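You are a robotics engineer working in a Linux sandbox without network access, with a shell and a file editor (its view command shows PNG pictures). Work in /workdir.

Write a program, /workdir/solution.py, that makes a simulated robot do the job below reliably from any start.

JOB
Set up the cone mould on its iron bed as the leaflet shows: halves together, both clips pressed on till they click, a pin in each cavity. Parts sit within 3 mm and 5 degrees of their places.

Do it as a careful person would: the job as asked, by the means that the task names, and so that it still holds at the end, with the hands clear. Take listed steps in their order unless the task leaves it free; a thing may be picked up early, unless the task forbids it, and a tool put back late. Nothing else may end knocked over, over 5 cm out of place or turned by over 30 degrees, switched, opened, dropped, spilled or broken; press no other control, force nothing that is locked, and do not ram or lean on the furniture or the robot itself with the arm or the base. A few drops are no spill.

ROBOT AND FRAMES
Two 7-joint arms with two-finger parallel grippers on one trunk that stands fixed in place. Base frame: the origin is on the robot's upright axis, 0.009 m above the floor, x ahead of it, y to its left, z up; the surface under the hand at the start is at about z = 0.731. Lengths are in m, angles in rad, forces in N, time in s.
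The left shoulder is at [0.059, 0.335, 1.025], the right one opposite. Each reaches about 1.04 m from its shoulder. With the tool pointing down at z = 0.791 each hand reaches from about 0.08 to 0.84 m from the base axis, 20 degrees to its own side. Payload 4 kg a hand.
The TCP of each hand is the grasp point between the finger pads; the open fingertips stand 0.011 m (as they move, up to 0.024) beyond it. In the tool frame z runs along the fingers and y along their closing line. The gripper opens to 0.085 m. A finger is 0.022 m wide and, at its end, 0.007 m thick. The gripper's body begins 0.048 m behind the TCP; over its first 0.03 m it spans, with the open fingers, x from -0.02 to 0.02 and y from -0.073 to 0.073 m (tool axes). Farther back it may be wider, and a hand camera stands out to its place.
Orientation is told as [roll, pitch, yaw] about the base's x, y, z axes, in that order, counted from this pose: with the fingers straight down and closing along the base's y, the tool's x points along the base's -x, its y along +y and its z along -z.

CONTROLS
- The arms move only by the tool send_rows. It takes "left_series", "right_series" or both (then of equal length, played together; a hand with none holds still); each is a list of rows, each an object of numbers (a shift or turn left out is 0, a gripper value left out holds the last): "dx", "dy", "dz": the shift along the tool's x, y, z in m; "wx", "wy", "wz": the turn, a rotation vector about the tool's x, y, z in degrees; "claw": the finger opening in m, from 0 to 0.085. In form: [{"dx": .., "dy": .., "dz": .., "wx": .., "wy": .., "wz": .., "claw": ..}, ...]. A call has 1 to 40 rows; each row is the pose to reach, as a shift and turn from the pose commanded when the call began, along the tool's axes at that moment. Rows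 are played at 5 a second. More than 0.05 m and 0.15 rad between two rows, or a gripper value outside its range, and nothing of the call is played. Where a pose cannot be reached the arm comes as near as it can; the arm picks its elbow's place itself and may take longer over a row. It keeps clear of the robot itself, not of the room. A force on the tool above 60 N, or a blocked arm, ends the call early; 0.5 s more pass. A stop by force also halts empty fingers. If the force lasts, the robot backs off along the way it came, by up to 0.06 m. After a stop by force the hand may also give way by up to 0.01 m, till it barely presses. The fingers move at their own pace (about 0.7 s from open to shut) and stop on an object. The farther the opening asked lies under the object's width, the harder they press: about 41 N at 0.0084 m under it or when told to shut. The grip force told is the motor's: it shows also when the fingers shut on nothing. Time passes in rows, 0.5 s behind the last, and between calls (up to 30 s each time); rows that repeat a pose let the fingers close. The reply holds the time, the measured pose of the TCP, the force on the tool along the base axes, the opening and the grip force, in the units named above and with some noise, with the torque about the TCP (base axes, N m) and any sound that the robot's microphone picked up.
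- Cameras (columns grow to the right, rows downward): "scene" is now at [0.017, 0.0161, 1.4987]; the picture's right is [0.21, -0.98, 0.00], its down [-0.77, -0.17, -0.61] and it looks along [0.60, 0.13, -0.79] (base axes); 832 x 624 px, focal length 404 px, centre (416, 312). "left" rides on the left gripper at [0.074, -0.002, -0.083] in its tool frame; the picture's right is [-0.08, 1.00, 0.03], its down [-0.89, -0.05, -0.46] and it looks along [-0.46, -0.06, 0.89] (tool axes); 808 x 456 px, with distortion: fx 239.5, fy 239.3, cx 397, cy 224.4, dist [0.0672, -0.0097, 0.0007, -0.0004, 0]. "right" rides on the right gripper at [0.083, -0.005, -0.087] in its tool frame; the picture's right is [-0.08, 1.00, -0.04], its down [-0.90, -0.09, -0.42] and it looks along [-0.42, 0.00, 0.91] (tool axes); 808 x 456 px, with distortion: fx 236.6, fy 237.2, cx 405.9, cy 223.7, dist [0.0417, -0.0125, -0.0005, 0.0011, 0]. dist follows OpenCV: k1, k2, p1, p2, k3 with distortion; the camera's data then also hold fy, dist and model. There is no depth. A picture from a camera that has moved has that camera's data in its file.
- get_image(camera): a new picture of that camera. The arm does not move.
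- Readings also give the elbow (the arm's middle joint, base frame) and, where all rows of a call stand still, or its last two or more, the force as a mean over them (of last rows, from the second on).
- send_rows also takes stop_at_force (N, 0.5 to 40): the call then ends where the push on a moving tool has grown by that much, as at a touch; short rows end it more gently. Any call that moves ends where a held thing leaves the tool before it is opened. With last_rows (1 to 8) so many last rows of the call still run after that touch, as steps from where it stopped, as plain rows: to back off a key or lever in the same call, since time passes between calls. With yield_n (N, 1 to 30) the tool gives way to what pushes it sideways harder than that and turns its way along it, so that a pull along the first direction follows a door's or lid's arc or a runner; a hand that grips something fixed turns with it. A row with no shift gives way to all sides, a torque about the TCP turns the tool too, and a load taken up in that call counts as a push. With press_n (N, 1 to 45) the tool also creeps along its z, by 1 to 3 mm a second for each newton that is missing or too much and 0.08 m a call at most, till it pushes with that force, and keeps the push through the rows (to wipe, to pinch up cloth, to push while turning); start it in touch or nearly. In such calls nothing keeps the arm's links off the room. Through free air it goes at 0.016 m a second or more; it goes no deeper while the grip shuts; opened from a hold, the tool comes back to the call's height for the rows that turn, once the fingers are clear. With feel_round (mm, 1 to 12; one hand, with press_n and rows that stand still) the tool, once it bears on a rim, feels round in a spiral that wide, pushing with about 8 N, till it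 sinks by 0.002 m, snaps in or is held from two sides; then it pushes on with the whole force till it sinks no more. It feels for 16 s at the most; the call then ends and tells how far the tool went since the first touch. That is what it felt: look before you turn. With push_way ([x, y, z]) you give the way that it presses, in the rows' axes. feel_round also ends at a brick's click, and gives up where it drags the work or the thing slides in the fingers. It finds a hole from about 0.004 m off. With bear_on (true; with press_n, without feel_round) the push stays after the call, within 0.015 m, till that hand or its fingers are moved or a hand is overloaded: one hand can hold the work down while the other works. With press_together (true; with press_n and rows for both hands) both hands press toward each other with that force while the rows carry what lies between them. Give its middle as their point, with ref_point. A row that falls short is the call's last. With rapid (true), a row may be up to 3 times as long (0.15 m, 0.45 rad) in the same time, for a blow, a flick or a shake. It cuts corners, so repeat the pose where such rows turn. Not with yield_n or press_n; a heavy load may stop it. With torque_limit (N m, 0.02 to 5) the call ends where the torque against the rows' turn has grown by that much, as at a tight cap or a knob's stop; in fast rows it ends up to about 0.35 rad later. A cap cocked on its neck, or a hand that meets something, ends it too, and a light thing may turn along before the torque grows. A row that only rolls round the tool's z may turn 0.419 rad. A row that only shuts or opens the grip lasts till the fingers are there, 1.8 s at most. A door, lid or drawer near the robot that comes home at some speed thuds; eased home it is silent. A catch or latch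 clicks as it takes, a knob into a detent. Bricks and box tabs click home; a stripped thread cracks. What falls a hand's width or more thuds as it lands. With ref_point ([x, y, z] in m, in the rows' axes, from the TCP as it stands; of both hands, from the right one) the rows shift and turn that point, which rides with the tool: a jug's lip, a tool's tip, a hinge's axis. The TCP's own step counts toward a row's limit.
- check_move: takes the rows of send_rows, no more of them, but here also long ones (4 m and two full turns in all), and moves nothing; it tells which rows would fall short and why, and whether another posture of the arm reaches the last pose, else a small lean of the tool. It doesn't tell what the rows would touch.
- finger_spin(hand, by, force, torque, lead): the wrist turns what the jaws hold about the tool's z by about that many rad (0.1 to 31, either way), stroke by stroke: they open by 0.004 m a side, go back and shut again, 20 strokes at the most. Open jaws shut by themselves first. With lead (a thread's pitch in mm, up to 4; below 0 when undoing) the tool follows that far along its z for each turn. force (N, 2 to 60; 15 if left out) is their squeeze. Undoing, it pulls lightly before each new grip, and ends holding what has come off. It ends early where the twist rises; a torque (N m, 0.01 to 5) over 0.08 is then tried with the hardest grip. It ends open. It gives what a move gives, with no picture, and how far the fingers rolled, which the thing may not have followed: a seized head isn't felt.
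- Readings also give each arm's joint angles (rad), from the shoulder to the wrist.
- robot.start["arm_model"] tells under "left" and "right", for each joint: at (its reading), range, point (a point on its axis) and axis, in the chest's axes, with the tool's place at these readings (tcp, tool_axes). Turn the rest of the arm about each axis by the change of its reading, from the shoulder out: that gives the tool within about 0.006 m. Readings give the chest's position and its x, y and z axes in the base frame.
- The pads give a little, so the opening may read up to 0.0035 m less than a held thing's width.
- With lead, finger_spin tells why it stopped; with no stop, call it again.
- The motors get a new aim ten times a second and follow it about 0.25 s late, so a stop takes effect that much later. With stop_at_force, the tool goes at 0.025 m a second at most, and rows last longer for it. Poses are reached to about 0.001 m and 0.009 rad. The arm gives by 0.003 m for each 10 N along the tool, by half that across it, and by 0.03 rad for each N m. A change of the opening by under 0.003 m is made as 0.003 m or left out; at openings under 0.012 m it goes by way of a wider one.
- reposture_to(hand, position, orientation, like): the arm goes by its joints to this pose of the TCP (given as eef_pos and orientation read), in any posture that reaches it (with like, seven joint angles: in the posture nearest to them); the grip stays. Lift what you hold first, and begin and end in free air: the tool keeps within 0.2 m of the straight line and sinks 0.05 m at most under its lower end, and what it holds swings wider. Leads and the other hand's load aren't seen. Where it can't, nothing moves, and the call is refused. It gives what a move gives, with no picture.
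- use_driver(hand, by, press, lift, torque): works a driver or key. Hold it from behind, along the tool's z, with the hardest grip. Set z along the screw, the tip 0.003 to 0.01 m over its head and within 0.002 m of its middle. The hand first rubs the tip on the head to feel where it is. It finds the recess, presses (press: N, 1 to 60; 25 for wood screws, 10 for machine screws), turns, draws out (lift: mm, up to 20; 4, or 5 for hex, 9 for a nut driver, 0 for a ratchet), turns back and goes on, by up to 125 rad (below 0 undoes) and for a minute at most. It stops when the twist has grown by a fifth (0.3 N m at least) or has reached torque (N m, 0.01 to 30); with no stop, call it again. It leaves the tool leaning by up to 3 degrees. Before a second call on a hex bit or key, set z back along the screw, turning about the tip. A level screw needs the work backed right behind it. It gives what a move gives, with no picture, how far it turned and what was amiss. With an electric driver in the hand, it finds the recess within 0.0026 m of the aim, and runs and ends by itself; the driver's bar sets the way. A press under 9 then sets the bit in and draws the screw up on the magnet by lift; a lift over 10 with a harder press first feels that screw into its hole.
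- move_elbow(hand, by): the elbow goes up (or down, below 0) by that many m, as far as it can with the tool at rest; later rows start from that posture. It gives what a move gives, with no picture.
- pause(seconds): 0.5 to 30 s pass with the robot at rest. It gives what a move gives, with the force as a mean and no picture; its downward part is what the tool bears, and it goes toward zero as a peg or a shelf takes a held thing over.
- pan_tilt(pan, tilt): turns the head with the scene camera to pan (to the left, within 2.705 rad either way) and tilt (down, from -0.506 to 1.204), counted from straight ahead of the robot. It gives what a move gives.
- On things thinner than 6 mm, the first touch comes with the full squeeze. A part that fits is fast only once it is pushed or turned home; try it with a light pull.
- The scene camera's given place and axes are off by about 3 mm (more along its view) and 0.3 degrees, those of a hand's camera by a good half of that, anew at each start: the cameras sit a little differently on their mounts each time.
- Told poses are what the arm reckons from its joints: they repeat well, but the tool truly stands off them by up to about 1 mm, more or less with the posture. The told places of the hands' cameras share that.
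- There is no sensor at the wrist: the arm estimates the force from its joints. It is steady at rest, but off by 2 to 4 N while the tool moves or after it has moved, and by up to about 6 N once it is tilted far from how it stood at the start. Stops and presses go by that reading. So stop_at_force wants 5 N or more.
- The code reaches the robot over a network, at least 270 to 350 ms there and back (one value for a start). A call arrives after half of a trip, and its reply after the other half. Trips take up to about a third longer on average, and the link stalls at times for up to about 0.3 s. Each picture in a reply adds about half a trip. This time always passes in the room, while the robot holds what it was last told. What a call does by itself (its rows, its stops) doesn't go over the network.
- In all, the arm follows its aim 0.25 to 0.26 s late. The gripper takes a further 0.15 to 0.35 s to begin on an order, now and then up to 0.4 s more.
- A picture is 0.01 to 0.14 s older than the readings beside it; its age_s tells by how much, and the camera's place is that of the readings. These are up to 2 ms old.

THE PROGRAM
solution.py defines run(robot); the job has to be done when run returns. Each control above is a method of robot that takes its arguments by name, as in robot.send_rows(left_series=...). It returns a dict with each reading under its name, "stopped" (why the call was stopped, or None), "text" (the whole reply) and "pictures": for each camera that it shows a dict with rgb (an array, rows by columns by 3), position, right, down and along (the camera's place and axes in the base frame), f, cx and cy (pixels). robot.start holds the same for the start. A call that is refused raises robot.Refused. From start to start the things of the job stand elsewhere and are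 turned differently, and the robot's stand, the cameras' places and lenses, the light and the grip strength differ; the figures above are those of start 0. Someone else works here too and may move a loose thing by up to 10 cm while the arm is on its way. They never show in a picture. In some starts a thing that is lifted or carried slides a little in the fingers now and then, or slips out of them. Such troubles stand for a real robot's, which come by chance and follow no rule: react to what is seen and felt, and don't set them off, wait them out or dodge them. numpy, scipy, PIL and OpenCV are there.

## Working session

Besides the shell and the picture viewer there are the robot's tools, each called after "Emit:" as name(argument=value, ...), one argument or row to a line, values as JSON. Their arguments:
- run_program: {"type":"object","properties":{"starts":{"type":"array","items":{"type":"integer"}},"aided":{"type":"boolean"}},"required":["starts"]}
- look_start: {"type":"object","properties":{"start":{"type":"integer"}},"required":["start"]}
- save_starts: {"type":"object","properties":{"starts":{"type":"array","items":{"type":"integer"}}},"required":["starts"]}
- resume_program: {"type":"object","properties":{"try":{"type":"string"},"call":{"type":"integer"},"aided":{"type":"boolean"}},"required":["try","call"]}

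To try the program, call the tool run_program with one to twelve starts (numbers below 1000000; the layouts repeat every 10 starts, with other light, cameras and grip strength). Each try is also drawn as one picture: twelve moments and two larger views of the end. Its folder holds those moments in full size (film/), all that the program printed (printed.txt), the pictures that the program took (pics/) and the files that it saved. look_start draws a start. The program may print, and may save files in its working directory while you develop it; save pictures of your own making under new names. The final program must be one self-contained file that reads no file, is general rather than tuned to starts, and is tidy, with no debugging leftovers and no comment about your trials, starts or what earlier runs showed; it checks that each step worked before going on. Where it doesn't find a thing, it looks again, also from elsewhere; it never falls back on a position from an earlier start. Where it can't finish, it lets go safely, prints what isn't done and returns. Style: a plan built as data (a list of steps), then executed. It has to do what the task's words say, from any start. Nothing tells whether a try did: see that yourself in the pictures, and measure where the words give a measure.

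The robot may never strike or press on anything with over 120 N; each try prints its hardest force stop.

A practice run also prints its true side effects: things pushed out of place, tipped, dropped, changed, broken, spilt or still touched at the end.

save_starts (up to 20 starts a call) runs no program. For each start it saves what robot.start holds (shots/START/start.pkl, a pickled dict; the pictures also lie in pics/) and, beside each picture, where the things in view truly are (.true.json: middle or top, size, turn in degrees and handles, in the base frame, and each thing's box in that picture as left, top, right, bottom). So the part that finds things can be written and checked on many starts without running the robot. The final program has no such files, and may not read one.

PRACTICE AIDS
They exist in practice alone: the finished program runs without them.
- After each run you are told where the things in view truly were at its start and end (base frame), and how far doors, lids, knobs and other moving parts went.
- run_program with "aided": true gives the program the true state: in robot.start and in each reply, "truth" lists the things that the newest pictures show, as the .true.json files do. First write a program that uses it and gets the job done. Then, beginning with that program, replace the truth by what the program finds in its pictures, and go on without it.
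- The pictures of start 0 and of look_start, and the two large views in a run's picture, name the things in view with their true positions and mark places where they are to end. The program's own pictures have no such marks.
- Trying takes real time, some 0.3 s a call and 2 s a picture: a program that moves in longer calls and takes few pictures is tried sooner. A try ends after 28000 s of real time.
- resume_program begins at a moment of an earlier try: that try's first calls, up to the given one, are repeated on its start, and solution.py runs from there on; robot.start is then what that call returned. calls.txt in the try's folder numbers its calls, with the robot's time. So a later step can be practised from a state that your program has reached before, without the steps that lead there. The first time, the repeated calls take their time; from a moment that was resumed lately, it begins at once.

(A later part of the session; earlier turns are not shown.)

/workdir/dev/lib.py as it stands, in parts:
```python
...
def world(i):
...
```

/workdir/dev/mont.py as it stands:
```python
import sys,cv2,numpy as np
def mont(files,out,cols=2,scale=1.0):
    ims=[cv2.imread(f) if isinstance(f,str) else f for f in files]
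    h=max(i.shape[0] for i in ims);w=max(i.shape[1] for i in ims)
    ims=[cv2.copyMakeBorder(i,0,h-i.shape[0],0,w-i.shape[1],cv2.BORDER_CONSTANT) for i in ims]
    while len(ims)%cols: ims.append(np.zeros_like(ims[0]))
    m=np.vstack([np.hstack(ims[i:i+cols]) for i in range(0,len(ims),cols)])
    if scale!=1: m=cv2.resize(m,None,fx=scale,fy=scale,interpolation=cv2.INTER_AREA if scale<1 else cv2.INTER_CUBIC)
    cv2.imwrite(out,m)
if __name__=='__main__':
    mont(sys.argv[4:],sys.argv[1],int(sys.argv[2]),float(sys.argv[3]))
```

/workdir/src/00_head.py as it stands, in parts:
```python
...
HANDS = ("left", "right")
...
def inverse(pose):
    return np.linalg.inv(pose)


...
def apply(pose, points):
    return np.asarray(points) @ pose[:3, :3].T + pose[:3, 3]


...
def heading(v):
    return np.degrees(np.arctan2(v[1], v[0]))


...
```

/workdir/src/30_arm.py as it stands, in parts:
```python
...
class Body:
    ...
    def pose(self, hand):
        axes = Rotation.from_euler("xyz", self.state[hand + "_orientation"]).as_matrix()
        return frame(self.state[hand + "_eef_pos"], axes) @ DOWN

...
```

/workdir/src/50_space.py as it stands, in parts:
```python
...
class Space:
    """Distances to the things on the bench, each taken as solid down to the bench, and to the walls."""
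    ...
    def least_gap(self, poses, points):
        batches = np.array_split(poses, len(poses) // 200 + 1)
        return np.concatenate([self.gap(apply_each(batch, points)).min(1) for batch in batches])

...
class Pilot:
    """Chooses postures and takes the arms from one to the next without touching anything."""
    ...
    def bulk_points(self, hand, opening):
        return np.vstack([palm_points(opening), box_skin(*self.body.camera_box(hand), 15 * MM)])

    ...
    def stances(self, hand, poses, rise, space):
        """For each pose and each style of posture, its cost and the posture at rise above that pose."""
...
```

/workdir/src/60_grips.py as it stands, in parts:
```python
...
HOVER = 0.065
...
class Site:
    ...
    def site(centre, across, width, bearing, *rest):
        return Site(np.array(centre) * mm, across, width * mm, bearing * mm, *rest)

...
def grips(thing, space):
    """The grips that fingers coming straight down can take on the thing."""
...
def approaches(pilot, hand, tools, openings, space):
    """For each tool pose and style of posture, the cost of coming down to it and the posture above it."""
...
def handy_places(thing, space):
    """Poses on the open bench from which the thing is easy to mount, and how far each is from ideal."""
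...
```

```bash
cd /workdir && cat dev/x4.py dev/trace.py dev/build.sh dev/lib.py dev/ex8.py dev/pics.py
```

```text
def seat(B,n,x=0):
    mm=B.size*MM
    return B.bed.pose@{'dark half':shift(0,10.3*mm,10*mm),'pale half':shift(0,-9.7*mm,10*mm)@turn(Z,180)}.get(n,shift(x*mm,.3*mm,56*mm))
def reach(F,tools,opening,sp):
    tools=np.array(tools);o=[]
    for h in HANDS:
        c,q=approaches(F.pilot,h,tools,np.full(len(tools),opening),sp);c=c+.3*np.abs(q-F.body.joints(h)).max(-1)
        i,j=np.unravel_index(c.argmin(),c.shape);o.append((c[i,j],h,i,q[i,j]))
    c,h,i,q=min(o,key=lambda x:x[0]);print('reach',c,h,i);assert np.isfinite(c)
    F.go_above(h,q);return tools[i]
def fetch(F,n,goals):
    for k in range(3):
        try: return fetch1(F,n,goals)
        except Setback as e:
            print('SETBACK',e);F.load=None;F.park(F.hand);F.take_stock([F.bench.tint(v) for v in F.overview()])
def fetch1(F,n,goals):
    opts=[];goals=np.array(goals)
    for th in [p for p in F.bench.parts if p.kind.name==n]:
        sp=F.space(th)
        opts+=transfers(F.pilot,th,[g for g in grips(th,sp) if g.site.mounts],goals,np.zeros(len(goals)),sp)
    t=min(opts,key=lambda t:t.cost);print('FETCH',n,t.cost,t.hand)
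    F.pick_up(t);F.go_above(t.hand,t.above_goal);F.check_load(F.look());return t.goal
@logged
def run(robot):
    F=Fitter(robot);F.survey();B=F.bench;b=F.body;mm=B.size*MM
    bs=lambda *v:frame(B.bed.pose[:3,:3]@np.array(v)*MM)
    rel=lambda S:print('   rel',(inverse(S)@F.tool@F.load.pose)[:3,3]/MM)
    S=seat(B,'dark half');fetch(F,'dark half',[S])
    lag=F.line_up(F.holding_at(bs(0,-58,30)@S));F.move(lag@F.holding_at(bs(0,-58,1.2)@S),stop_at_force=8);rel(S)
    b.glide(F.hand,lag@F.holding_at(bs(0,3,1.2)@S),stop_at_force=8);rel(S)
    b.glide(F.hand,shift(z=-.004)@b.aims[F.hand],stop_at_force=6,stride=.001);rel(S)
    F.let_go(.015);B.fixed.append(Thing(B.kinds['dark half'],S));b.jaws(F.hand,.085)
    t=F.track(B.fixed[-1],[F.look()]);print('DARK',t.quality,(inverse(S)@t.pose)[:3,3]/MM)
    S=seat(B,'pale half');fetch(F,'pale half',[bs(0,-24,0)@S])
    lag=F.line_up(F.holding_at(bs(0,-38,30)@S));F.move(lag@F.holding_at(bs(0,-38,1.2)@S),stop_at_force=8);rel(S)
    b.glide(F.hand,lag@F.holding_at(bs(0,-24,1.2)@S),stop_at_force=8);rel(S)
    b.glide(F.hand,shift(z=-.004)@b.aims[F.hand],stop_at_force=6,stride=.001);rel(S)
    F.let_go(.005);B.fixed.append(Thing(B.kinds['pale half'],bs(0,-24,0)@S));b.jaws(F.hand,.085)
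    t=F.track(B.fixed[-1],[F.look()]);print('PALE',t.quality,(inverse(S)@t.pose)[:3,3]/MM)

    pale=B.fixed[-1];dark=B.fixed[-2];bed=B.bed.pose
    o=.08;tools=[]
    for yaw in(0,180):
        for tilt in(0,10):
            tools.append(bed@shift(0,-19.7*mm-.03,10*mm+.004)@turn(X,15)@shift(y=o/2)@turn(Z,yaw)@turn(Y,tilt)@DOWN@shift(z=-fingertip(o)))
    T=reach(F,tools,o,F.space());b.jaws(F.hand,o)
    F.move(T,stop_at_force=8)
    for d in(15,19,22,25,28,30,31):
        if b.glide(F.hand,bs(0,d,0)@T,stop_at_force=8,stride=.002):break
    F.lift();t=F.track(replace(pale,pose=bs(0,-5,0)@S),[F.look()]) if B.fixed.remove(pale) is None else 0;print('PALE',t.quality,(inverse(S)@t.pose)[:3,3]/MM)
    B.fixed.append(replace(pale,pose=S))
    T=reach(F,[bed@shift(0,0,27*mm+fingertip(.04))@turn(Z,yaw)@DOWN for yaw in(0,180)],.065,F.space());b.jaws(F.hand,.065)
    F.move(T,stop_at_force=8);print('SQ',b.jaws(F.hand,.025),40*mm);b.jaws(F.hand,.065);F.lift();F.look()
    for x in(-74,74):
        S=seat(B,'clip',x);S=fetch(F,'clip',[S,S@turn(Z,180)])
        F.move(F.holding_at(bs(0,0,36)@S),stride=.01);rel(S)
        for d in(25,18,12,8,4,2,0):
            st=b.glide(F.hand,F.holding_at(bs(0,0,d)@S),stop_at_force=12,stride=.002);rel(S)
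            if st:break
        F.look()
        if x>0:
            for d in(0,-1,-2,-3,-4,-6,-8):
                if b.force(F.hand)[2]<40: b.glide(F.hand,F.holding_at(bs(0,0,d)@S),stride=.001);rel(S)
            b.glide(F.hand,F.holding_at(S))
        F.let_go(.012);B.fixed.append(Thing(B.kinds['clip'],S,resting=False));b.jaws(F.hand,.085)
        t=polish(B.fixed[-1],Evidence([F.look()],B.fixed[:-1]),FREE);print('CLIP',t.quality,(inverse(S)@t.pose)[:3,3]/MM)
        if x<0:
            T=reach(F,[S@shift(z=.012+.0237)@turn(Z,yaw)@DOWN for yaw in range(0,360,45)],.0,F.space());b.jaws(F.hand,0)
            F.move(T);b.glide(F.hand,bs(0,0,-14)@T,stop_at_force=6,stride=.001)
            for f in(10,15,20,25,30,35,40,45): b.glide(F.hand,b.pose(F.hand),press_n=f,dwell=4);b.aims[F.hand]=b.pose(F.hand);print((inverse(S)@F.tool)[:3,3]/MM-(0,0,23.7+2.4))
            F.lift()
    for x in CAVITIES[:0:-1]:
        S=seat(B,'pin',x);S=fetch(F,'pin',[S@turn(Z,a) for a in range(0,360,15)])
        F.move(F.holding_at(bs(0,0,55)@S),stride=.01);rel(S)
        for d in(10,3,1,0):
            st=b.glide(F.hand,F.holding_at(bs(0,0,d)@S),stop_at_force=8);rel(S)
            if st:break
        F.look()
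        F.let_go(.005);B.fixed.append(Thing(B.kinds['pin'],S,resting=False));b.jaws(F.hand,.085)
        t=polish(B.fixed[-1],Evidence([F.look()],B.fixed[:-1]),FREE);print('PIN',t.quality,(inverse(S)@t.pose)[:3,3]/MM,misfit(t,S))
import pickle,time
np.set_printoptions(precision=3,suppress=True,linewidth=200)
_call=Body.call; _n=[0]
def call(self,control,**a):
    t=time.time()
    try: r=_call(self,control,**a)
    except Setback as e:
        print('   REFUSED',e); raise
    _n[0]+=1
    h=a.get('hand') or ('left' if 'left_series' in a else 'right' if 'right_series' in a else None)
    if control=='get_image':
        st={k:v for k,v in self.state.items() if k not in('pictures',)}
        pic=dict(r['pictures'][a['camera']]); pic['rgb']=cv2.imencode('.png',np.asarray(pic['rgb']))[1]
        pickle.dump((_n[0],a['camera'],pic,st,dict(self.fixes)),open('shots.pkl','ab'))
        print('   #%d image %s'%(_n[0],a['camera']))
    elif h and control!='check_move':
        rows=a.get(h+'_series')
        extra=[l for l in r['text'].split('\n') if not l.startswith(('left_','right_','time','chest','head','left joints','right joints'))]
        err=''
        if rows:
            l=rows[-1];A=self.aims[h]@nudge(np.r_[l['dx'],l['dy'],l['dz'],np.radians([l['wx'],l['wy'],l['wz']])]);err='e%s'%((self.pose(h)-A)[:3,3]*1e3).round(1)
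        print('   #%d %.0f %s %s'%(_n[0],r['time'],control[:4],h[0]),len(rows) if rows else '',(np.array(r[h+'_eef_pos'])*1e3).round(1),err,'F',np.round(r[h+'_contact_force']).astype(int),'w%.1f'%(r[h+'_width']*1e3),*['%s=%s'%(k[:5],v) for k,v in a.items() if k not in('hand','position','orientation','like') and 'series' not in k],*[x.replace('the force on the tool changed by as much as was asked','TOUCH').split('; the commanded')[0] for x in extra],*[k for k in r if k not in self.robot.start and k!='stopped' and 'joints' not in k and 'mean' not in k])
    else: print('   #%d'%_n[0],control,r['text'][:200].replace('\n',' '))
    return r
Body.call=call
def logged(f):
    def run(robot):
        import sys,traceback
        out=sys.stdout; sys.stdout=open('log.txt','w',buffering=1)
        pickle.dump({k:v for k,v in robot.start.items()},open('start.pkl','wb'))
        try: f(robot)
        except Exception as e: traceback.print_exc(file=sys.stdout); print('EXC',repr(e),file=out)
        sys.stdout.close(); sys.stdout=out
    return run
#!/bin/bash
cd /workdir
if [ "$1" = final ]; then cat src/*.py > solution.py; else cat src/*.py dev/trace.py "$@" > solution.py; fi
python3 -m py_compile solution.py && wc -l solution.py
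import glob,pickle,sys,json,time,os
PIXEL_ORIGIN=0.5
for f in sorted(glob.glob('/workdir/src/*.py')): exec(compile(open(f).read(),f,'exec'))
from mont import mont
np.set_printoptions(precision=4,suppress=True,linewidth=160)
R0=np.diag([-1.,1,-1])
def draw(view,items,zoom=3,size=None,pad=25):
    pts=[]
    for shape,pose in items:
        m=match_edges(shape,view,inverse(view.pose)@pose,2)
        pts.append((view.project(apply(pose,m.points)),m))
    allp=np.vstack([p for p,m in pts]+[view.project(apply(pose,shape.middle[None]),True) for shape,pose in items])
    h,w=view.open.shape
    x0,y0=np.clip(allp.min(0)-pad,0,[w-20,h-20]).astype(int);x1,y1=np.clip(allp.max(0)+pad,[x0+10,y0+10],[w,h]).astype(int)
    if size: zoom=min(size[0]/(x1-x0),size[1]/(y1-y0))
    im=(255*(np.clip(view.image[y0:y1,x0:x1,::-1],0,255)/255.)**0.7).astype(np.uint8)
    im=cv2.resize(im,None,fx=zoom,fy=zoom,interpolation=cv2.INTER_CUBIC)
    for p,m in pts:
        for q,o,wt in zip(p,m.offsets,m.weights):
            cv2.circle(im,tuple(np.rint((q-[x0,y0]+0.5)*zoom-0.5).astype(int)),1,(0,255,0) if abs(o)<0.8 and wt>0.2 else (255,0,255),-1)
    return im
class FakeRobot:
    class Refused(Exception): pass
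    def __init__(s,start): s.start=start
def records(run):
    out=[]
    with open(run+'/shots.pkl','rb') as f:
        while True:
            try: out.append(pickle.load(f))
            except EOFError: return out
def load(run,which=None,fixes=True):
    b=Body(FakeRobot(pickle.load(open(run+'/start.pkl','rb'))));vs=[]
    for n,cam,pic,st,fx in records(run):
        if which is not None and n not in which: continue
        pic=dict(pic);pic['rgb']=cv2.imdecode(pic['rgb'],1);b.state.update(st)
        if fixes: b.fixes=fx
        v=b.view(cam,pic);v.n=n;v.st=st;vs.append(v)
    return b,vs
def truth(i):
    seen={}
    for k in (i%10,i%10+10):
      for c in ['scene','left','right']:
        for t in json.load(open(f'/workdir/shots/{k}/pics/000_{c}.true.json'))['things']: seen[(t['name'],tuple(np.round(t['centre'],2)))]=t
    return list(seen.values())
def true_z(i): return [t for t in truth(i) if 'dark' in t['name']][0]['foot_top_z'][0]
def true_s(i): return [t for t in truth(i) if 'dark' in t['name']][0]['size'][0]/0.170
def world(i):
    F=pickle.load(open('/workdir/dev/found.pkl','rb'))[i]
    b,vs=load(f'runs/005_start{i}')
    B=Bench(F[0],F[1]);B.left,B.back,B.front=F[4]
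    for v,p in zip(vs,F[3]):v.pose=p
    B.fixed.append(Thing(Kind('leaflet',Shape([p/MM for p in F[5]]),mimics=("wood", "brass", "red", "black")),F[2][1][1]))
    B.fixed.append(Thing(B.kinds['rack'],F[2][2][1]))
    B.parts=[Thing(B.kinds['dark half' if d=='dark' else n],p) for (n,p),d in zip(F[2][3:],F[6]) if d!='burr']
    for v in vs:B.tint(v)
    return b,vs,B
from lib import *
def seat(B,n,x=0):
    mm=B.size*MM
    return B.bed.pose@{'dark half':shift(0,10.3*mm,10*mm),'pale half':shift(0,-9.7*mm,10*mm)@turn(Z,180)}.get(n,shift(x*mm,.3*mm,56*mm))
def desc(t):
    T=t.thing.pose@t.grip.tool;G=t.goal@inverse(t.grip.held)
    return '%.1f %s c%s o%.0f tilt %.0f>%.0f az %.0f>%.0f g%.1f'%(t.cost,t.hand[0],(t.grip.site.centre*1e3).round().astype(int)[[0,2]],(t.grip.opening-t.grip.site.width)*1e3,angle(T[:3,2],-Z),angle(G[:3,2],-Z),heading(T[:3,2]),heading(G[:3,2]),t.grip.cost)
for i in map(int,sys.argv[1:]):
    b,vs,B=world(i);P=Pilot(b);print('==',i)
    for n,x in [('dark half',0),('pale half',0),('clip',-74),('clip',74)]+[('pin',x) for x in CAVITIES[::-1]]:
        S=seat(B,n,x);t0=time.time()
        goals={'dark half':[S],'pale half':[S@shift(y=0.018)],'clip':[S,S@turn(Z,180)],'pin':[S@turn(Z,a) for a in range(0,360,15)]}[n];goals=np.array(goals)
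        for rep in range(3):
            opts=[];cand=[]
            for th in [p for p in B.parts if p.kind.name==n]:
                sp=Space(B,[p for p in B.fixed+B.parts if p is not th]);G=grips(th,sp);cand.append((th,sp,G))
                opts+=transfers(P,th,[g for g in G if g.site.mounts],goals,np.zeros(len(goals)),sp)
            if opts:
                t=min(opts,key=lambda t:t.cost);print('  ',n,desc(t),'%.0fs'%(time.time()-t0));B.parts.remove(t.thing);B.fixed.append(Thing(t.thing.kind,S));break
            for th,sp,G in cand:opts+=transfers(P,th,G,*handy_places(th,sp),sp)
            if not opts:print('  ',n,'IMPOSSIBLE',[(c[0].place,len(c[2])) for c in cand]);break
            t=min(opts,key=lambda t:t.cost);print('   move',n,t.thing.place[:2].round(2),t.goal[:2,3].round(2),desc(t));t.thing.pose=t.goal
from lib import *
run=glob.glob('runs/%s*'%sys.argv[1])[0];ns=list(map(int,sys.argv[2:]))
b,vs=load(run,ns)
ims=[]
for v in vs:
    im=v.image[...,::-1].astype(np.uint8).copy();cv2.putText(im,str(v.n),(10,25),0,.8,(0,255,255),2);ims.append(im)
mont(ims,'pics/a.png',2,0.9)
```

```bash
cd /workdir && ls runs/010_start32 runs/010_start32/pics | head -80; cat runs/010_start32/log.txt | cut -c1-170 | sed -n 1,400p | awk 'NR>95' | head -190
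```

```text
runs/010_start32:
calls.txt
film
film.png
log.txt
pics
printed.txt
shots.pkl
solution.py
start.pkl

runs/010_start32/pics:
000_left.json
000_left.png
000_right.json
000_right.png
000_scene.json
000_scene.png
005_scene.json
005_scene.png
007_left.json
007_left.png
010_left.json
010_left.png
012_left.json
012_left.png
016_right.json
016_right.png
019_right.json
019_right.png
021_right.json
021_right.png
027_right.json
027_right.png
037_right.json
037_right.png
048_right.json
048_right.png
054_left.json
054_left.png
063_left.json
063_left.png
072_left.json
072_left.png
088_left.json
088_left.png
099_right.json
099_right.png
104_right.json
104_right.png
112_right.json
112_right.png
122_right.json
122_right.png
127_right.json
127_right.png
151_right.json
151_right.png
160_scene.json
160_scene.png
162_left.json
162_left.png
164_left.json
164_left.png
166_left.json
166_left.png
169_right.json
169_right.png
172_right.json
172_right.png
174_right.json
174_right.png
179_right.json
179_right.png
186_right.json
186_right.png
196_right.json
196_right.png
209_right.json
209_right.png
   #77 196 send r 23 [ 613.3 -281.1  824.7] e[-0.1 -0.3  0.1] F [1 1 0] w84.8
   #78 198 repo r  [ 613.7 -281.   824.6]  F [ 2  1 -1] w84.8
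   #79 image right
seen clip 0.7524893098985753 (np.float64(0.0009564545002445191), np.float64(0.1289560488404632))
   #80 200 send r 6 [ 614.2 -280.6  794.4] e[ 0.1 -0.4 -0.5] F [2 1 2] w68.8
   #81 203 send r 3 [ 613.6 -279.7  760.3] e[-0.3  0.1 -0.2] F [1 1 2] w68.8 stop_=8.0
   #82 205 send r 3 [ 613.5 -279.6  760.4] e[-0.4  0.2 -0.1] F [1 1 3] w45.6
   #83 207 send r 6 [ 613.9 -279.5  826.2] e[-0.   0.3  0.7] F [ 3  1 -1] w45.6
   #84 216 send r 37 [654.  -37.1 863.3] e[0.2 0.  0.9] F [-1  1 -1] w45.6
   #85 217 repo r  [654.1 -37.3 862.2]  F [-1  0  0] w45.6
   #86 image right
load 0.40227586909028945 [ 1.255  0.349 -2.452] [-0.172 16.915  0.545]
   #87 220 send r 5 [653.8 -39.6 831.6] e[-0.1 -0.2  0.2] F [-1  1 -1] w45.6
   rel [-0.216  0.032 36.23 ]
   #88 222 send r 7 [654.2 -39.3 820.1] e[ 0.3  0.1 -0.3] F [-1  0  1] w45.6 stop_=12
   rel [ 0.103 -0.353 24.73 ]
   #89 224 send r 5 [653.6 -39.3 813.5] e[-0.3  0.1  0.1] F [-2  1  1] w45.6 stop_=12
   rel [ 0.075  0.246 18.13 ]
   #90 225 send r 4 [654.  -39.  806.9] e[ 0.1  0.4 -0.5] F [-2  0  0] w45.6 stop_=12
   rel [ 0.393 -0.139 11.53 ]
   #91 227 send r 3 [654.  -39.2 803.8] e[0.1 0.2 0.4] F [-1  0  1] w45.6 stop_=12
   rel [ 0.193 -0.149  8.43 ]
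   #92 228 send r 3 [654.1 -39.1 800.3] e[0.2 0.3 0.9] F [-2  0  2] w45.6 stop_=12
   rel [ 0.291 -0.225  4.835]
   #93 230 send r 2 [654.3 -39.5 799.3] e[ 0.4 -0.1  1.9] F [0 1 4] w45.6 stop_=12
   rel [-0.107 -0.467  3.74 ]
   #94 231 send r 2 [654.  -39.9 798.2] e[ 0.1 -0.5  2.8] F [-2  1  6] w45.6 stop_=12
   rel [-0.533 -0.172  2.498]
   #95 image right
   #96 234 send r 3 [653.2 -37.6 797.8] e[-0.7  1.8  2.4] F [-1 -1  0] w57.6
   #97 236 send r 6 [653.7 -39.1 860.7] e[-0.2  0.3  0.3] F [-1  0 -1] w57.6
   #98 238 send r 3 [653.8 -39.3 860.5] e[-0.1  0.1  0.1] F [-1  0 -1] w85.2
   #99 image right
CLIP 0.43130815338590917 [-0.034  0.578  1.632]
reach 0.6475443818274157 left 2
   #100 249 send r 40 [ 425.9 -516.1 1084.2] e[-0.7  0.4 -0.3] F [ 1  0 -1] w85.2
   #101 251 send r 7 [ 329.5 -419.6 1080.1] e[-0.5  0.4  0.1] F [ 2 -2 -3] w85.2
   #102 257 send l 21 [654.7 -23.9 894.5] e[ 0.2 -0.2 -0.4] F [-1  0  0] w80.0
   #103 258 repo l  [654.2 -23.8 894.3]  F [ 0 -1 -1] w80.0
   #104 261 send l 3 [654.3 -23.6 894.9] e[-0.2  0.1 -0. ] F [ 0 -1 -1] w0.0
   #105 263 send l 4 [654.4 -23.5 829.7] e[-0.1  0.2 -0.2] F [ 1  0 -1] w0.0
   #106 266 send l 15 [654.6 -23.6 823. ] e[0.1 0.1 7.1] F [0 0 2] w0.0 stop_=6 stopped in row 13 (left hand): TOUCH stopped in row 13 (left hand)
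   #107 268 send l 5 [655.  -23.9 822.6] e[ 0.4 -0.3 -0.4] F [-2  2 10] w0.0 press=10
[-0.215 -0.55   2.261]
   #108 270 send l 5 [655.2 -24.1 822.1] e[ 0.2 -0.2 -0.5] F [-4  4 15] w0.0 press=15
[-0.405 -0.759  1.761]
   #109 272 send l 5 [655.  -24.2 821.4] e[-0.2 -0.1 -0.7] F [-6  6 20] w0.0 press=20 heard: snap heard
[-0.515 -0.564  1.061]
   #110 273 send l 5 [655.  -24.2 821.3] e[-0.   0.  -0.1] F [-8  7 25] w0.0 press=25
[-0.515 -0.564  0.961]
   #111 275 send l 5 [655.  -24.2 821.3] e[0. 0. 0.] F [-10   8  30] w0.0 press=30
[-0.515 -0.564  0.961]
   #112 277 send l 5 [655.  -24.2 821.2] e[ 0.   0.  -0.1] F [-12  10  36] w0.0 press=35
[-0.515 -0.564  0.861]
   #113 279 send l 5 [655.  -24.2 821.2] e[0. 0. 0.] F [-14  11  41] w0.0 press=40
[-0.515 -0.564  0.861]
   #114 281 send l 5 [655.  -24.2 821.1] e[ 0.   0.  -0.1] F [-16  12  46] w0.0 press=45
[-0.515 -0.564  0.761]
   #115 283 send l 6 [655.  -24.3 850.8] e[ -0.   -0.1 -35.3] F [ 0  0 -2] w0.0
FETCH clip 2.7768541285605894 right
   #116 289 send l 21 [ 330.8  311.4 1079.6] e[ 0.8  1.4 -0.4] F [0 0 0] w0.0
   #117 294 send r 16 [ 619.9 -388.5  827.9] e[-0.1 -1.1 -0.7] F [ 0 -1 -2] w85.2
   #118 296 repo r  [ 620.2 -387.6  828.7]  F [-2 -2 -1] w85.2
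   #119 image right
seen clip 0.6808533821073378 (np.float64(0.0010278799908022371), np.float64(0.4747816328866069))
   #120 298 send r 6 [ 621.  -387.9  799.3] e[ 0.2 -0.2  0.1] F [-2 -1  0] w69.2
   #121 301 send r 3 [ 620.8 -387.2  764.1] e[ 0.1  0.4 -0. ] F [-2 -3 -1] w69.2 stop_=8.0
   #122 303 send r 3 [ 620.8 -387.3  764.4] e[0.1 0.3 0.3] F [-2 -3 -1] w45.6
   #123 305 send r 6 [ 620.4 -388.   829.3] e[-0.3 -0.4  0.2] F [-1  0 -3] w45.6
   #124 308 repo r  [ 624.  -347.1  832. ]  F [-1 -1 -1] w34.4 stopped (right hand): the held thing left the tool stopped (right hand)
SETBACK the right arm was stopped on its way: stopped (right hand): the held thing left the tool; the commanded pose is now the measured one
   #125 312 send r 16 [ 330.2 -420.1 1079.6] e[ 0.2 -0.1 -0.4] F [ 1 -1 -3] w34.4
   #126 314 repo r  [ 330.2 -420.1 1079.5]  F [ 1  0 -1] w34.4
   #127 image scene
   #128 317 send l 6 [ 450.8  280.4 1040.2] e[0.8 0.4 0.2] F [ 0  2 -1] w84.8
   #129 image left
   #130 320 send l 8 [ 740.8  301.4 1040. ] e[0.8 1.4 0. ] F [ 0 -1 -2] w84.8
   #131 image left
   #132 323 send l 8 [ 680.5   31.  1040.4] e[0.5 1.  0.4] F [ 0  0 -2] w84.8
   #133 image left
   #134 326 send l 11 [ 330.   311.  1078.9] e[ 0.   1.  -1.1] F [ 0  0 -1] w84.8
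   #135 329 send r 6 [ 480.  -379.9 1039.8] e[ 0.   0.1 -0.2] F [ 0  0 -1] w85.2
   #136 image right
   #137 332 send r 8 [ 719.9 -250.1 1039.6] e[-0.1 -0.1 -0.4] F [ 1 -1  0] w85.2
   #138 image right
   #139 335 send r 9 [ 419.6  -60.3 1040. ] e[-0.4 -0.3  0. ] F [ 1  1 -1] w85.2
   #140 image right
   #141 338 send r 10 [ 329.8 -420.  1080. ] e[-0.2 -0.   0. ] F [1 0 0] w85.2
FETCH clip 1.9701209453605277 right
   #142 349 send r 29 [ 610.2 -325.   827.6] e[-0.  -0.1 -0.6] F [-2 -1 -1] w85.2
   #143 352 repo r  [ 610.4 -325.4  827.9]  F [-2 -1 -1] w85.2
   #144 image right
seen clip 0.588523252936587 (np.float64(0.0021645616487922584), np.float64(0.8697037710373126))
   #145 354 send r 6 [ 612.5 -324.5  798.2] e[ 0.1 -0.3 -0.2] F [-2 -2 -1] w69.2
   #146 357 send r 3 [ 611.9 -324.4  763.4] e[-0.4 -0.4 -0.1] F [-1 -1 -2] w69.2 stop_=8.0
   #147 359 send r 3 [ 612.1 -324.   763.8] e[-0.2  0.   0.3] F [-2 -1 -1] w45.6
   #148 361 send r 6 [ 612.4 -323.7  828.9] e[0.1 0.3 0.4] F [-1 -2 -3] w45.6
   #149 366 send r 21 [ 646.8 -189.9  861.4] e[ 0.  -0.3  0.3] F [0 1 0] w45.6
   #150 368 repo r  [ 646.4 -189.3  861.1]  F [-2  1 -1] w45.6
   #151 image right
load 0.21588254505934787 [-4.884  0.194 -0.972] [-0.158 -4.801 -0.184]
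   #152 371 send r 4 [ 647.4 -184.2  834.2] e[0.2 0.2 0.1] F [-2  0  0] w45.6
   rel [ 0.246 -0.175 36.103]
   #153 373 send r 7 [ 647.1 -184.5  822.5] e[-0.1 -0.1 -0.6] F [-1  0  1] w45.6 stop_=12
   rel [-0.064  0.11  24.415]
   #154 375 send r 5 [ 647.4 -184.7  816.3] e[ 0.2 -0.3  0.2] F [-1 -1  1] w45.6 stop_=12
   rel [-0.249 -0.222 18.215]
   #155 376 send r 4 [ 647.6 -184.6  810.4] e[ 0.4 -0.2  0.3] F [0 2 1] w45.6 stop_=12
   rel [-0.137 -0.394 12.327]
   #156 378 send r 3 [ 646.9 -184.5  806.3] e[-0.3 -0.1  0.2] F [0 0 1] w45.6 stop_=12
   rel [-0.069  0.31   8.227]
   #157 379 send r 3 [ 647.1 -184.5  802.2] e[-0.1 -0.1  0.1] F [-1  0  0] w45.6 stop_=12
   rel [-0.06   0.087  4.126]
   #158 380 send r 2 [ 647.2 -184.4  800. ] e[-0.   0.  -0.1] F [-1  2  1] w45.6 stop_=12
   rel [ 0.045 -0.008  1.926]
   #159 382 send r 2 [ 647.4 -184.4  799.5] e[0.2 0.  1.4] F [-1  1  4] w45.6 stop_=12
   rel [ 0.065 -0.185  1.463]
   #160 image right
   #161 384 send r 2 [ 647.4 -184.4  799.5] e[0.2 0.  1.4] F [-1  1  4] w45.6
   rel [ 0.065 -0.185  1.463]
   #162 385 send r 2 [ 647.4 -184.3  799.5] e[0.2 0.1 2.4] F [-1  1  5] w45.6
   rel [ 0.165 -0.18   1.463]
   #163 386 send r 2 [ 647.4 -184.5  799.3] e[ 0.2 -0.1  3.2] F [-2  1  7] w45.6
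   rel [-0.027 -0.19   1.287]
   #164 387 send r 2 [ 647.4 -184.5  799.3] e[ 0.2 -0.1  4.2] F [-2  0  8] w45.6
   rel [-0.02  -0.166  1.311]
   #165 389 send r 2 [ 647.5 -184.4  799.2] e[0.3 0.  5.1] F [-3  0 10] w45.6
   rel [ 0.088 -0.261  1.223]
   #166 390 send r 3 [ 647.6 -184.4  799.1] e[0.4 0.  7. ] F [-4  0 13] w45.6
   rel [ 0.107 -0.337  1.17 ]
   #167 391 send r 3 [ 647.7 -184.3  799. ] e[0.5 0.1 8.9] F [-5 -1 16] w45.6
   rel [ 0.223 -0.432  1.106]
   #168 393 send r 2 [ 647.3 -184.3  799.4] e[0.1 0.1 1.3] F [-1  1  4] w45.6
   #169 394 send r 3 [ 646.8 -184.7  798.2] e[-0.4 -0.3  0.1] F [-2  0  0] w57.6
   #170 397 send r 6 [ 646.8 -184.3  863. ] e[-0.4  0.1 -0.1] F [0 0 0] w57.6
   #171 399 send r 3 [ 646.9 -184.4  862.9] e[-0.3  0.  -0.2] F [-1  0  0] w85.2
   #172 image right
CLIP 0.5346979467258546 [ 4.017 -0.216  0.747]
FETCH pin 0.9213588939356127 left
   #173 411 send r 25 [ 329.  -419.9 1079.8] e[-1.   0.1 -0.2] F [ 2  0 -1] w85.2
   #174 412 repo r  [ 329.6 -419.9 1079.7]  F [0 0 0] w85.2
   #175 418 send l 18 [521.9  22.3 830.4] e[ 1.3  1.7 -0.5] F [0 1 0] w84.8
   #176 419 repo l  [520.3  21.  830.6]  F [0 1 0] w84.8
   #177 image left
seen pin 0.7031045534074006 (np.float64(0.0013773289501573195), np.float64(0.18319901287846818))
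   #178 422 send l 6 [521.4  22.3 800.9] e[ 0.1  0.6 -0.1] F [ 1 -1  1] w38.0
   #179 424 send l 3 [521.2  21.3 766. ] e[-0.1  0.3 -0. ] F [1 0 0] w38.0 stop_=8.0
   #180 426 send l 3 [521.2  21.4 766.3] e[-0.1  0.4  0.3] F [ 1 -1  0] w15.6
   #181 428 send l 6 [521.1  21.2 830.8] e[-0.2  0.2 -0.2] F [ 0  0 -1] w15.6
   #182 432 repo l  [556.9 -34.5 876.8]  F [-2  0 -1] w15.6
   #183 437 repo l  [ 600.6 -101.3  894.9]  F [ 0  0 -3] w15.6
   #184 440 repo l  [ 628.7 -143.4  880.3]  F [ 0 -1 -3] w15.6
   #185 image left
load 0.5478563773882579 [ 0.149 -0.258  0.816] [0.522 1.271 0.046]
   #186 442 send l 3 [ 628.6 -143.5  869.1] e[ 0.4 -0.1 -0.4] F [ 0  0 -1] w15.6
   rel [ 0.374 -0.028 54.498]
   #187 445 send l 3 [ 628.3 -143.1  824.5] e[ 0.1  0.3 -0. ] F [-1 -1 -1] w15.6 stop_=8
   rel [0.065 0.202 9.91 ]
   #188 447 send l 2 [ 628.4 -143.3  817.5] e[ 0.2  0.1 -0. ] F [ 0 -1 -2] w15.6 stop_=8
   rel [0.195 0.027 2.931]
   #189 448 send l 2 [ 628.5 -143.5  816. ] e[ 0.3 -0.1  0.5] F [ 1  0 -2] w15.6 stop_=8
   rel [ 0.285 -0.158  1.412]
   #190 449 send l 2 [ 628.5 -143.5  816. ] e[ 0.3 -0.1  1.5] F [0 0 0] w15.6 stop_=8
   rel [ 0.324 -0.17   1.452]
   #191 image left
   #192 452 send l 3 [ 628.4 -143.1  814.7] e[0.2 0.3 0.2] F [ 1  1 -3] w20.8
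   #193 454 send l 6 [ 627.9 -143.3  880.1] e[-0.3  0.1  0.6] F [ 0  0 -3] w20.8
   #194 456 send l 3 [ 627.9 -143.4  879.8] e[-0.3  0.   0.3] F [ 0  0 -2] w85.2
   #195 image left
PIN 0.14045435877520066 [0.204 0.455 0.353] (np.float64(0.0006111455132111545), np.float64(1.617998830754373))
FETCH pin 1.0057025544171874 right
   #196 468 send l 32 [ 329.7  309.8 1080. ] e[-0.3 -0.2  0. ] F [0 2 0] w85.2
   #197 473 send r 21 [471.5  -4.9 830.7] e[-0.5  0.5 -0.2] F [ 0  0 -2] w85.2
   #198 475 repo r  [472.1  -5.8 830.7]  F [ 1 -1 -2] w85.2
   #199 image right
seen pin 0.6561425670332975 (np.float64(0.002668497361007759), np.float64(0.10886819395129163))
   #200 478 send r 7 [474.3  -6.6 800.8] e[-0.   0.2 -0.2] F [ 1 -1  0] w38.8
   #201 480 send r 3 [474.   -7.2 766.6] e[-0.4 -0.3  0.5] F [0 0 0] w38.8 stop_=8.0
   #202 482 send r 3 [474.1  -6.8 766.3] e[-0.3  0.1  0.2] F [ 1  0 -1] w15.6
   #203 484 send r 6 [474.1  -6.8 831.4] e[-0.3  0.1  0.3] F [ 0  0 -3] w15.6
   #204 487 repo r  [507.3 -28.4 842.3]  F [ 1 -1 -2] w15.6
   #205 489 repo r  [533.  -45.1 850.5]  F [ 0  1 -1] w15.6
   #206 491 repo r  [546.4 -53.2 854.2]  F [-1  2 -1] w15.6
   #207 493 repo r  [559.6 -61.9 858.6]  F [ 0  2 -2] w15.6
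   #208 495 repo r  [572.2 -70.4 862.6]  F [ 1  2 -1] w15.6
   #209 497 repo r  [585.4 -79.  866. ]  F [1 2 0] w15.6
   #210 499 repo r  [611.7 -94.7 874.8]  F [ 2  0 -1] w15.6
   #211 502 repo r  [ 630.9 -107.6  880.8]  F [ 3  1 -1] w15.6
   #212 image right
load 0.5377246700548525 [ 0.235 -0.177  0.621] [-0.066  1.248 -0.167]
```

View /workdir/start0/pics/000_scene.png

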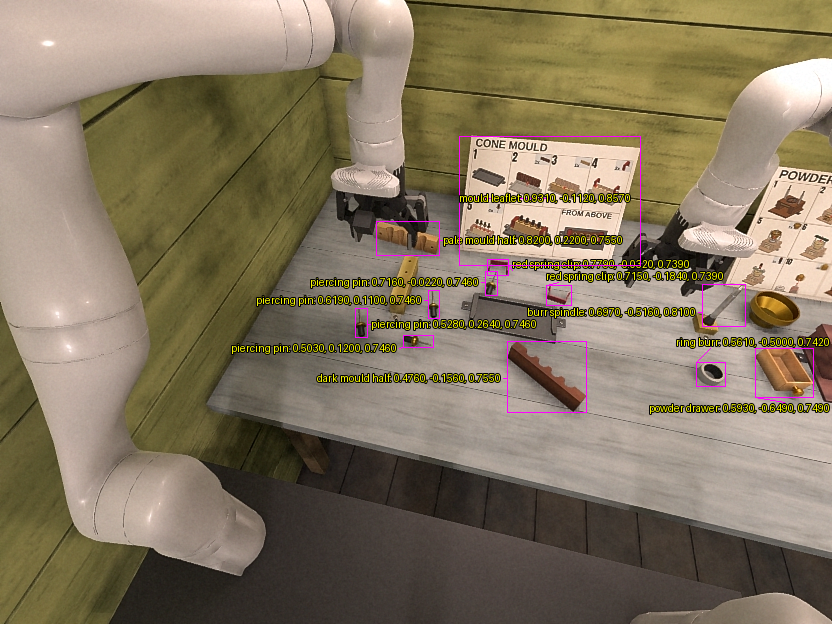

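```bash
cd /workdir && python3 dev/pics.py 010 185 191 212 242 && tail -30 runs/010_start32/log.txt | cut -c1-150
```

```text
PIN 0.13844940184250593 [-0.511  0.047  0.226] (np.float64(0.0005606871816965838), np.float64(1.6070317105690461))
FETCH pin 2.3693945092643163 right
   #223 528 send r 32 [ 757.3 -127.3  830.3] e[-0.3 -0.5 -0.6] F [-1  1  0] w84.8
   #224 529 repo r  [ 757.5 -127.3  830.7]  F [-1  1  0] w84.8
   #225 image right
seen pin 0.6372783016017913 (np.float64(0.0013525530393975005), np.float64(0.10014787427860249))
   #226 532 send r 6 [ 757.7 -125.7  801.3] e[-0.5 -0.1  0.4] F [-2 -1  2] w38.8
   #227 534 send r 3 [ 758.3 -125.8  765.1] e[-0.2 -0.3 -0.5] F [0 0 0] w38.8 stop_=8.0
   #228 537 send r 3 [ 758.4 -125.8  765.5] e[-0.1 -0.3 -0.1] F [0 0 0] w15.6
   #229 539 send r 6 [ 758.5 -125.1  829.8] e[ 0.   0.4 -0.8] F [-1 -1 -1] w15.6
   #230 547 send r 32 [631.8 -76.2 881. ] e[-0.4  0.1  0.3] F [2 1 0] w15.6
   #231 548 repo r  [632.2 -76.1 880.9]  F [ 2  2 -1] w15.6
   #232 image right
load 0.6552198374428982 [-0.363 -0.186  0.089] [-0.229  1.289  0.18 ]
   #233 551 send r 3 [632.5 -76.3 869.9] e[ 0.4 -0.2 -0.3] F [2 0 1] w15.6
   rel [ 0.387  0.078 54.699]
   #234 554 send r 3 [632.  -76.5 824.5] e[-0.1 -0.4 -0.7] F [2 1 3] w15.6 stop_=8
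   rel [-0.03  -0.273  9.299]
   #235 555 send r 2 [632.  -76.4 818.4] e[-0.1 -0.3  0.2] F [2 0 1] w15.6 stop_=8
   rel [-0.06  -0.19   3.199]
   #236 556 send r 2 [632.  -76.3 816. ] e[-0.1 -0.2 -0.2] F [2 0 1] w15.6 stop_=8
   rel [-0.09  -0.1    0.799]
   #237 557 send r 2 [632.1 -76.3 816. ] e[-0.  -0.2  0.8] F [2 0 4] w15.6 stop_=8
   rel [ 0.047 -0.063  0.841]
   #238 image right
   #239 560 send r 3 [632.2 -76.1 814.9] e[ 0.1 -0.  -0.3] F [3 1 1] w20.8
   #240 562 send r 6 [631.9 -76.  880.2] e[-0.2  0.1  0. ] F [ 1  1 -2] w20.8
   #241 564 send r 3 [631.9 -76.  879.9] e[-0.2  0.1 -0.3] F [ 1  1 -2] w85.2
   #242 image right
PIN 0.1473436276160412 [-1.662  0.006  2.661] (np.float64(0.0031377450833566457), np.float64(1.286019823065404))
```

View /workdir/pics/a.png

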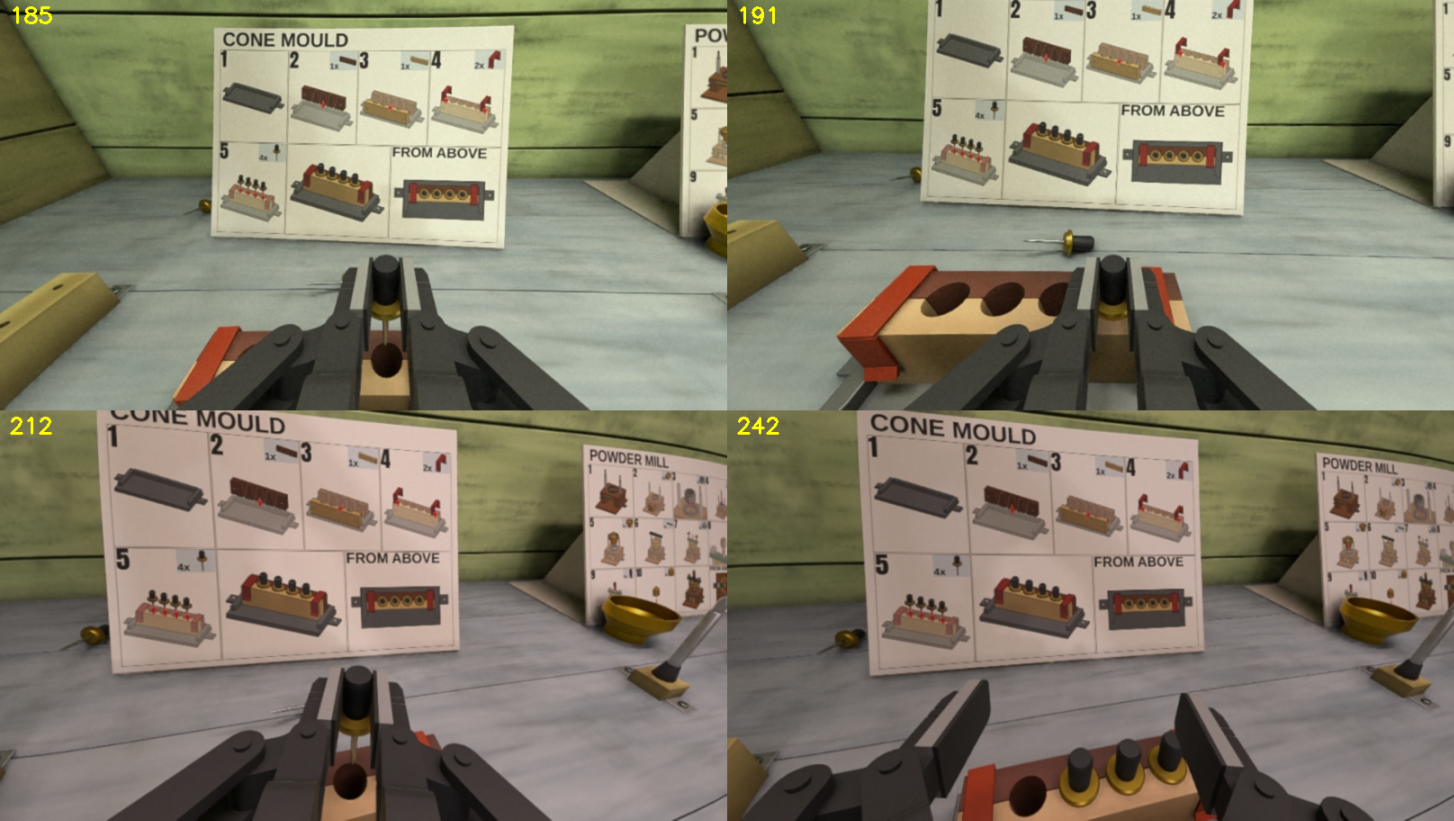

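```bash
cd /workdir && cat > dev/ex9.py <<'E'
from lib import *
b,vs,B=world(0);P=Pilot(b)
th=[p for p in B.parts if p.kind.name=='pale half'][0];print(th.place,heading(th.pose[:3,0]),apply(inverse(B.bed.pose),th.place),B.left,B.back)
sp=Space(B,[p for p in B.fixed+B.parts if p is not th]);G=grips(th,sp);print(len(G))
for hand in HANDS:
    tools=th.pose@np.array([g.tool for g in G])
    c,q=P.stances(hand,tools,HOVER,sp);print(hand,'stances',np.isfinite(c).any(1).sum())
    ok=np.isfinite(c).any(1)
    bulk=P.bulk_points(hand,.035)
    print(np.sort(sp.least_gap(tools[ok],bulk))[::-1][:10] if ok.any() else '')
    c,q=approaches(P,hand,tools,np.array([g.opening for g in G]),sp);print(np.isfinite(c).any(1).sum())
    c=c.min(1)+[g.cost for g in G]
    for i in np.argsort(c)[:8]: print(c[i],G[i].site.centre,tools[i][:3,2],tools[i][:3,0])
g,c=handy_places(th,sp);print(g[:,:2,3],c)
E
PYTHONPATH=dev python3 dev/ex9.py; PYTHONPATH=dev python3 dev/ex8.py 0
```

```text
Traceback (most recent call last):
  File "/workdir/dev/ex9.py", line 1, in <module>
    from lib import *
  File "/workdir/dev/lib.py", line 3, in <module>
    for f in sorted(glob.glob('/workdir/src/*.py')): exec(compile(open(f).read(),f,'exec'))
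                                                     ~~~~^^^^^^^^^^^^^^^^^^^^^^^^^^^^^^^^^^
  File "/workdir/src/00_head.py", line 12, in <module>
    import cv2
ModuleNotFoundError: No module named 'cv2'
Traceback (most recent call last):
  File "/workdir/dev/ex8.py", line 1, in <module>
    from lib import *
  File "/workdir/dev/lib.py", line 3, in <module>
    for f in sorted(glob.glob('/workdir/src/*.py')): exec(compile(open(f).read(),f,'exec'))
                                                     ~~~~^^^^^^^^^^^^^^^^^^^^^^^^^^^^^^^^^^
  File "/workdir/src/00_head.py", line 12, in <module>
    import cv2
ModuleNotFoundError: No module named 'cv2'
```

```bash
cd /workdir && echo $PYTHONPATH; python3 dev/ex9.py; python3 dev/ex8.py 0
```

```text
[0.8206 0.2209 0.7544] -99.10984884730519 [-0.3035  0.1786  0.0235] -0.5840000000000002 0.42200000000000015
406
left stances 86
[0.0805 0.0795 0.0735 0.0695 0.0675 0.065  0.065  0.062  0.0585 0.056 ]
6
1.8791146221519368 [0.     0.     0.0335] [ 0.2064 -0.0331 -0.9779] [-0.1583 -0.9874  0.    ]
1.8791564876584013 [0.     0.     0.0335] [ 0.2064 -0.0331 -0.9779] [ 0.1583  0.9874 -0.    ]
2.279729856888156 [-0.0315  0.      0.0335] [ 0.2064 -0.0331 -0.9779] [-0.1583 -0.9874  0.    ]
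2.279909582285714 [-0.0315  0.      0.0335] [ 0.2064 -0.0331 -0.9779] [ 0.1583  0.9874 -0.    ]
2.5343663952651214 [0.0315 0.     0.0335] [ 0.2064 -0.0331 -0.9779] [-0.1583 -0.9874  0.    ]
2.5344070622083676 [0.0315 0.     0.0335] [ 0.2064 -0.0331 -0.9779] [ 0.1583  0.9874 -0.    ]
inf [0.063  0.     0.0386] [ 0.0011 -0.0002 -1.    ] [0.1583 0.9874 0.    ]
inf [0.063  0.     0.0386] [ 0.2064 -0.0331 -0.9779] [ 0.1583  0.9874 -0.    ]
right stances 8
[ 0.0115  0.0095  0.0065  0.0035  0.0025 -0.0005 -0.0005 -0.0005]
0
inf [0.     0.     0.0335] [ 0.1128  0.6981 -0.7071] [-0.1112 -0.6983 -0.7071]
inf [0.     0.     0.0335] [-0.0324  0.7213 -0.6918] [-0.2563 -0.675  -0.6918]
inf [0.     0.     0.0335] [ 0.2579  0.6748 -0.6915] [ 0.034  -0.7216 -0.6915]
inf [0.     0.     0.0335] [ 0.0973  0.6009 -0.7934] [-0.1249 -0.7835 -0.6088]
inf [0.     0.     0.0335] [-0.0656  0.6271 -0.7762] [-0.2499 -0.7634 -0.5956]
inf [0.     0.     0.0335] [ 0.2601  0.5748 -0.7758] [ 0.     -0.8035 -0.5953]
inf [0.     0.     0.0335] [ 0.0801  0.4935 -0.866 ] [-0.1365 -0.8552 -0.5   ]
inf [0.     0.     0.0335] [-0.0977  0.522  -0.8473] [-0.2392 -0.8387 -0.4892]
[[ 0.4292  0.0371]
 [ 0.4089  0.0174]
 [ 0.4284 -0.0229]
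 [ 0.3901  0.0977]
 [ 0.4098  0.0774]
 [ 0.4295  0.0571]
 [ 0.4292  0.0371]
 [ 0.4089  0.0174]
 [ 0.4284 -0.0229]] [6.1622 3.75   2.001  0.8899 0.4409 0.7389 1.8422 3.75   6.321 ]
== 0
   dark half 0.7 r c[ 0 34] o24 tilt 15>15 az -125>89 g0.0 3s
   pale half IMPOSSIBLE [(array([0.8206, 0.2209, 0.7544]), 406)]
   clip 3.0 l c[ 0 -6] o24 tilt 23>68 az -12>-91 g0.6 2s
   move clip [ 0.78 -0.03] [0.46 0.02] 1.7 r c[ 0 -6] o24 tilt 23>22 az -1>180 g0.6
   clip 1.7 r c[ 0 -6] o24 tilt 15>75 az -0>89 g0.4 2s
   pin 1.0 l c[ 0 20] o24 tilt 23>80 az 16>-31 g0.1 5s
   pin 1.7 l c[ 0 20] o24 tilt 22>80 az 20>-31 g0.1 3s
   pin 1.8 l c[ 0 23] o24 tilt 15>88 az -103>-16 g0.4 2s
   move pin [ 0.71 -0.02] [0.53 0.1 ] 2.1 r c[  0 -19] o24 tilt 15>15 az -10>0 g1.5
   pin 1.3 r c[ 0 20] o24 tilt 30>73 az -0>-16 g0.4 3s
```

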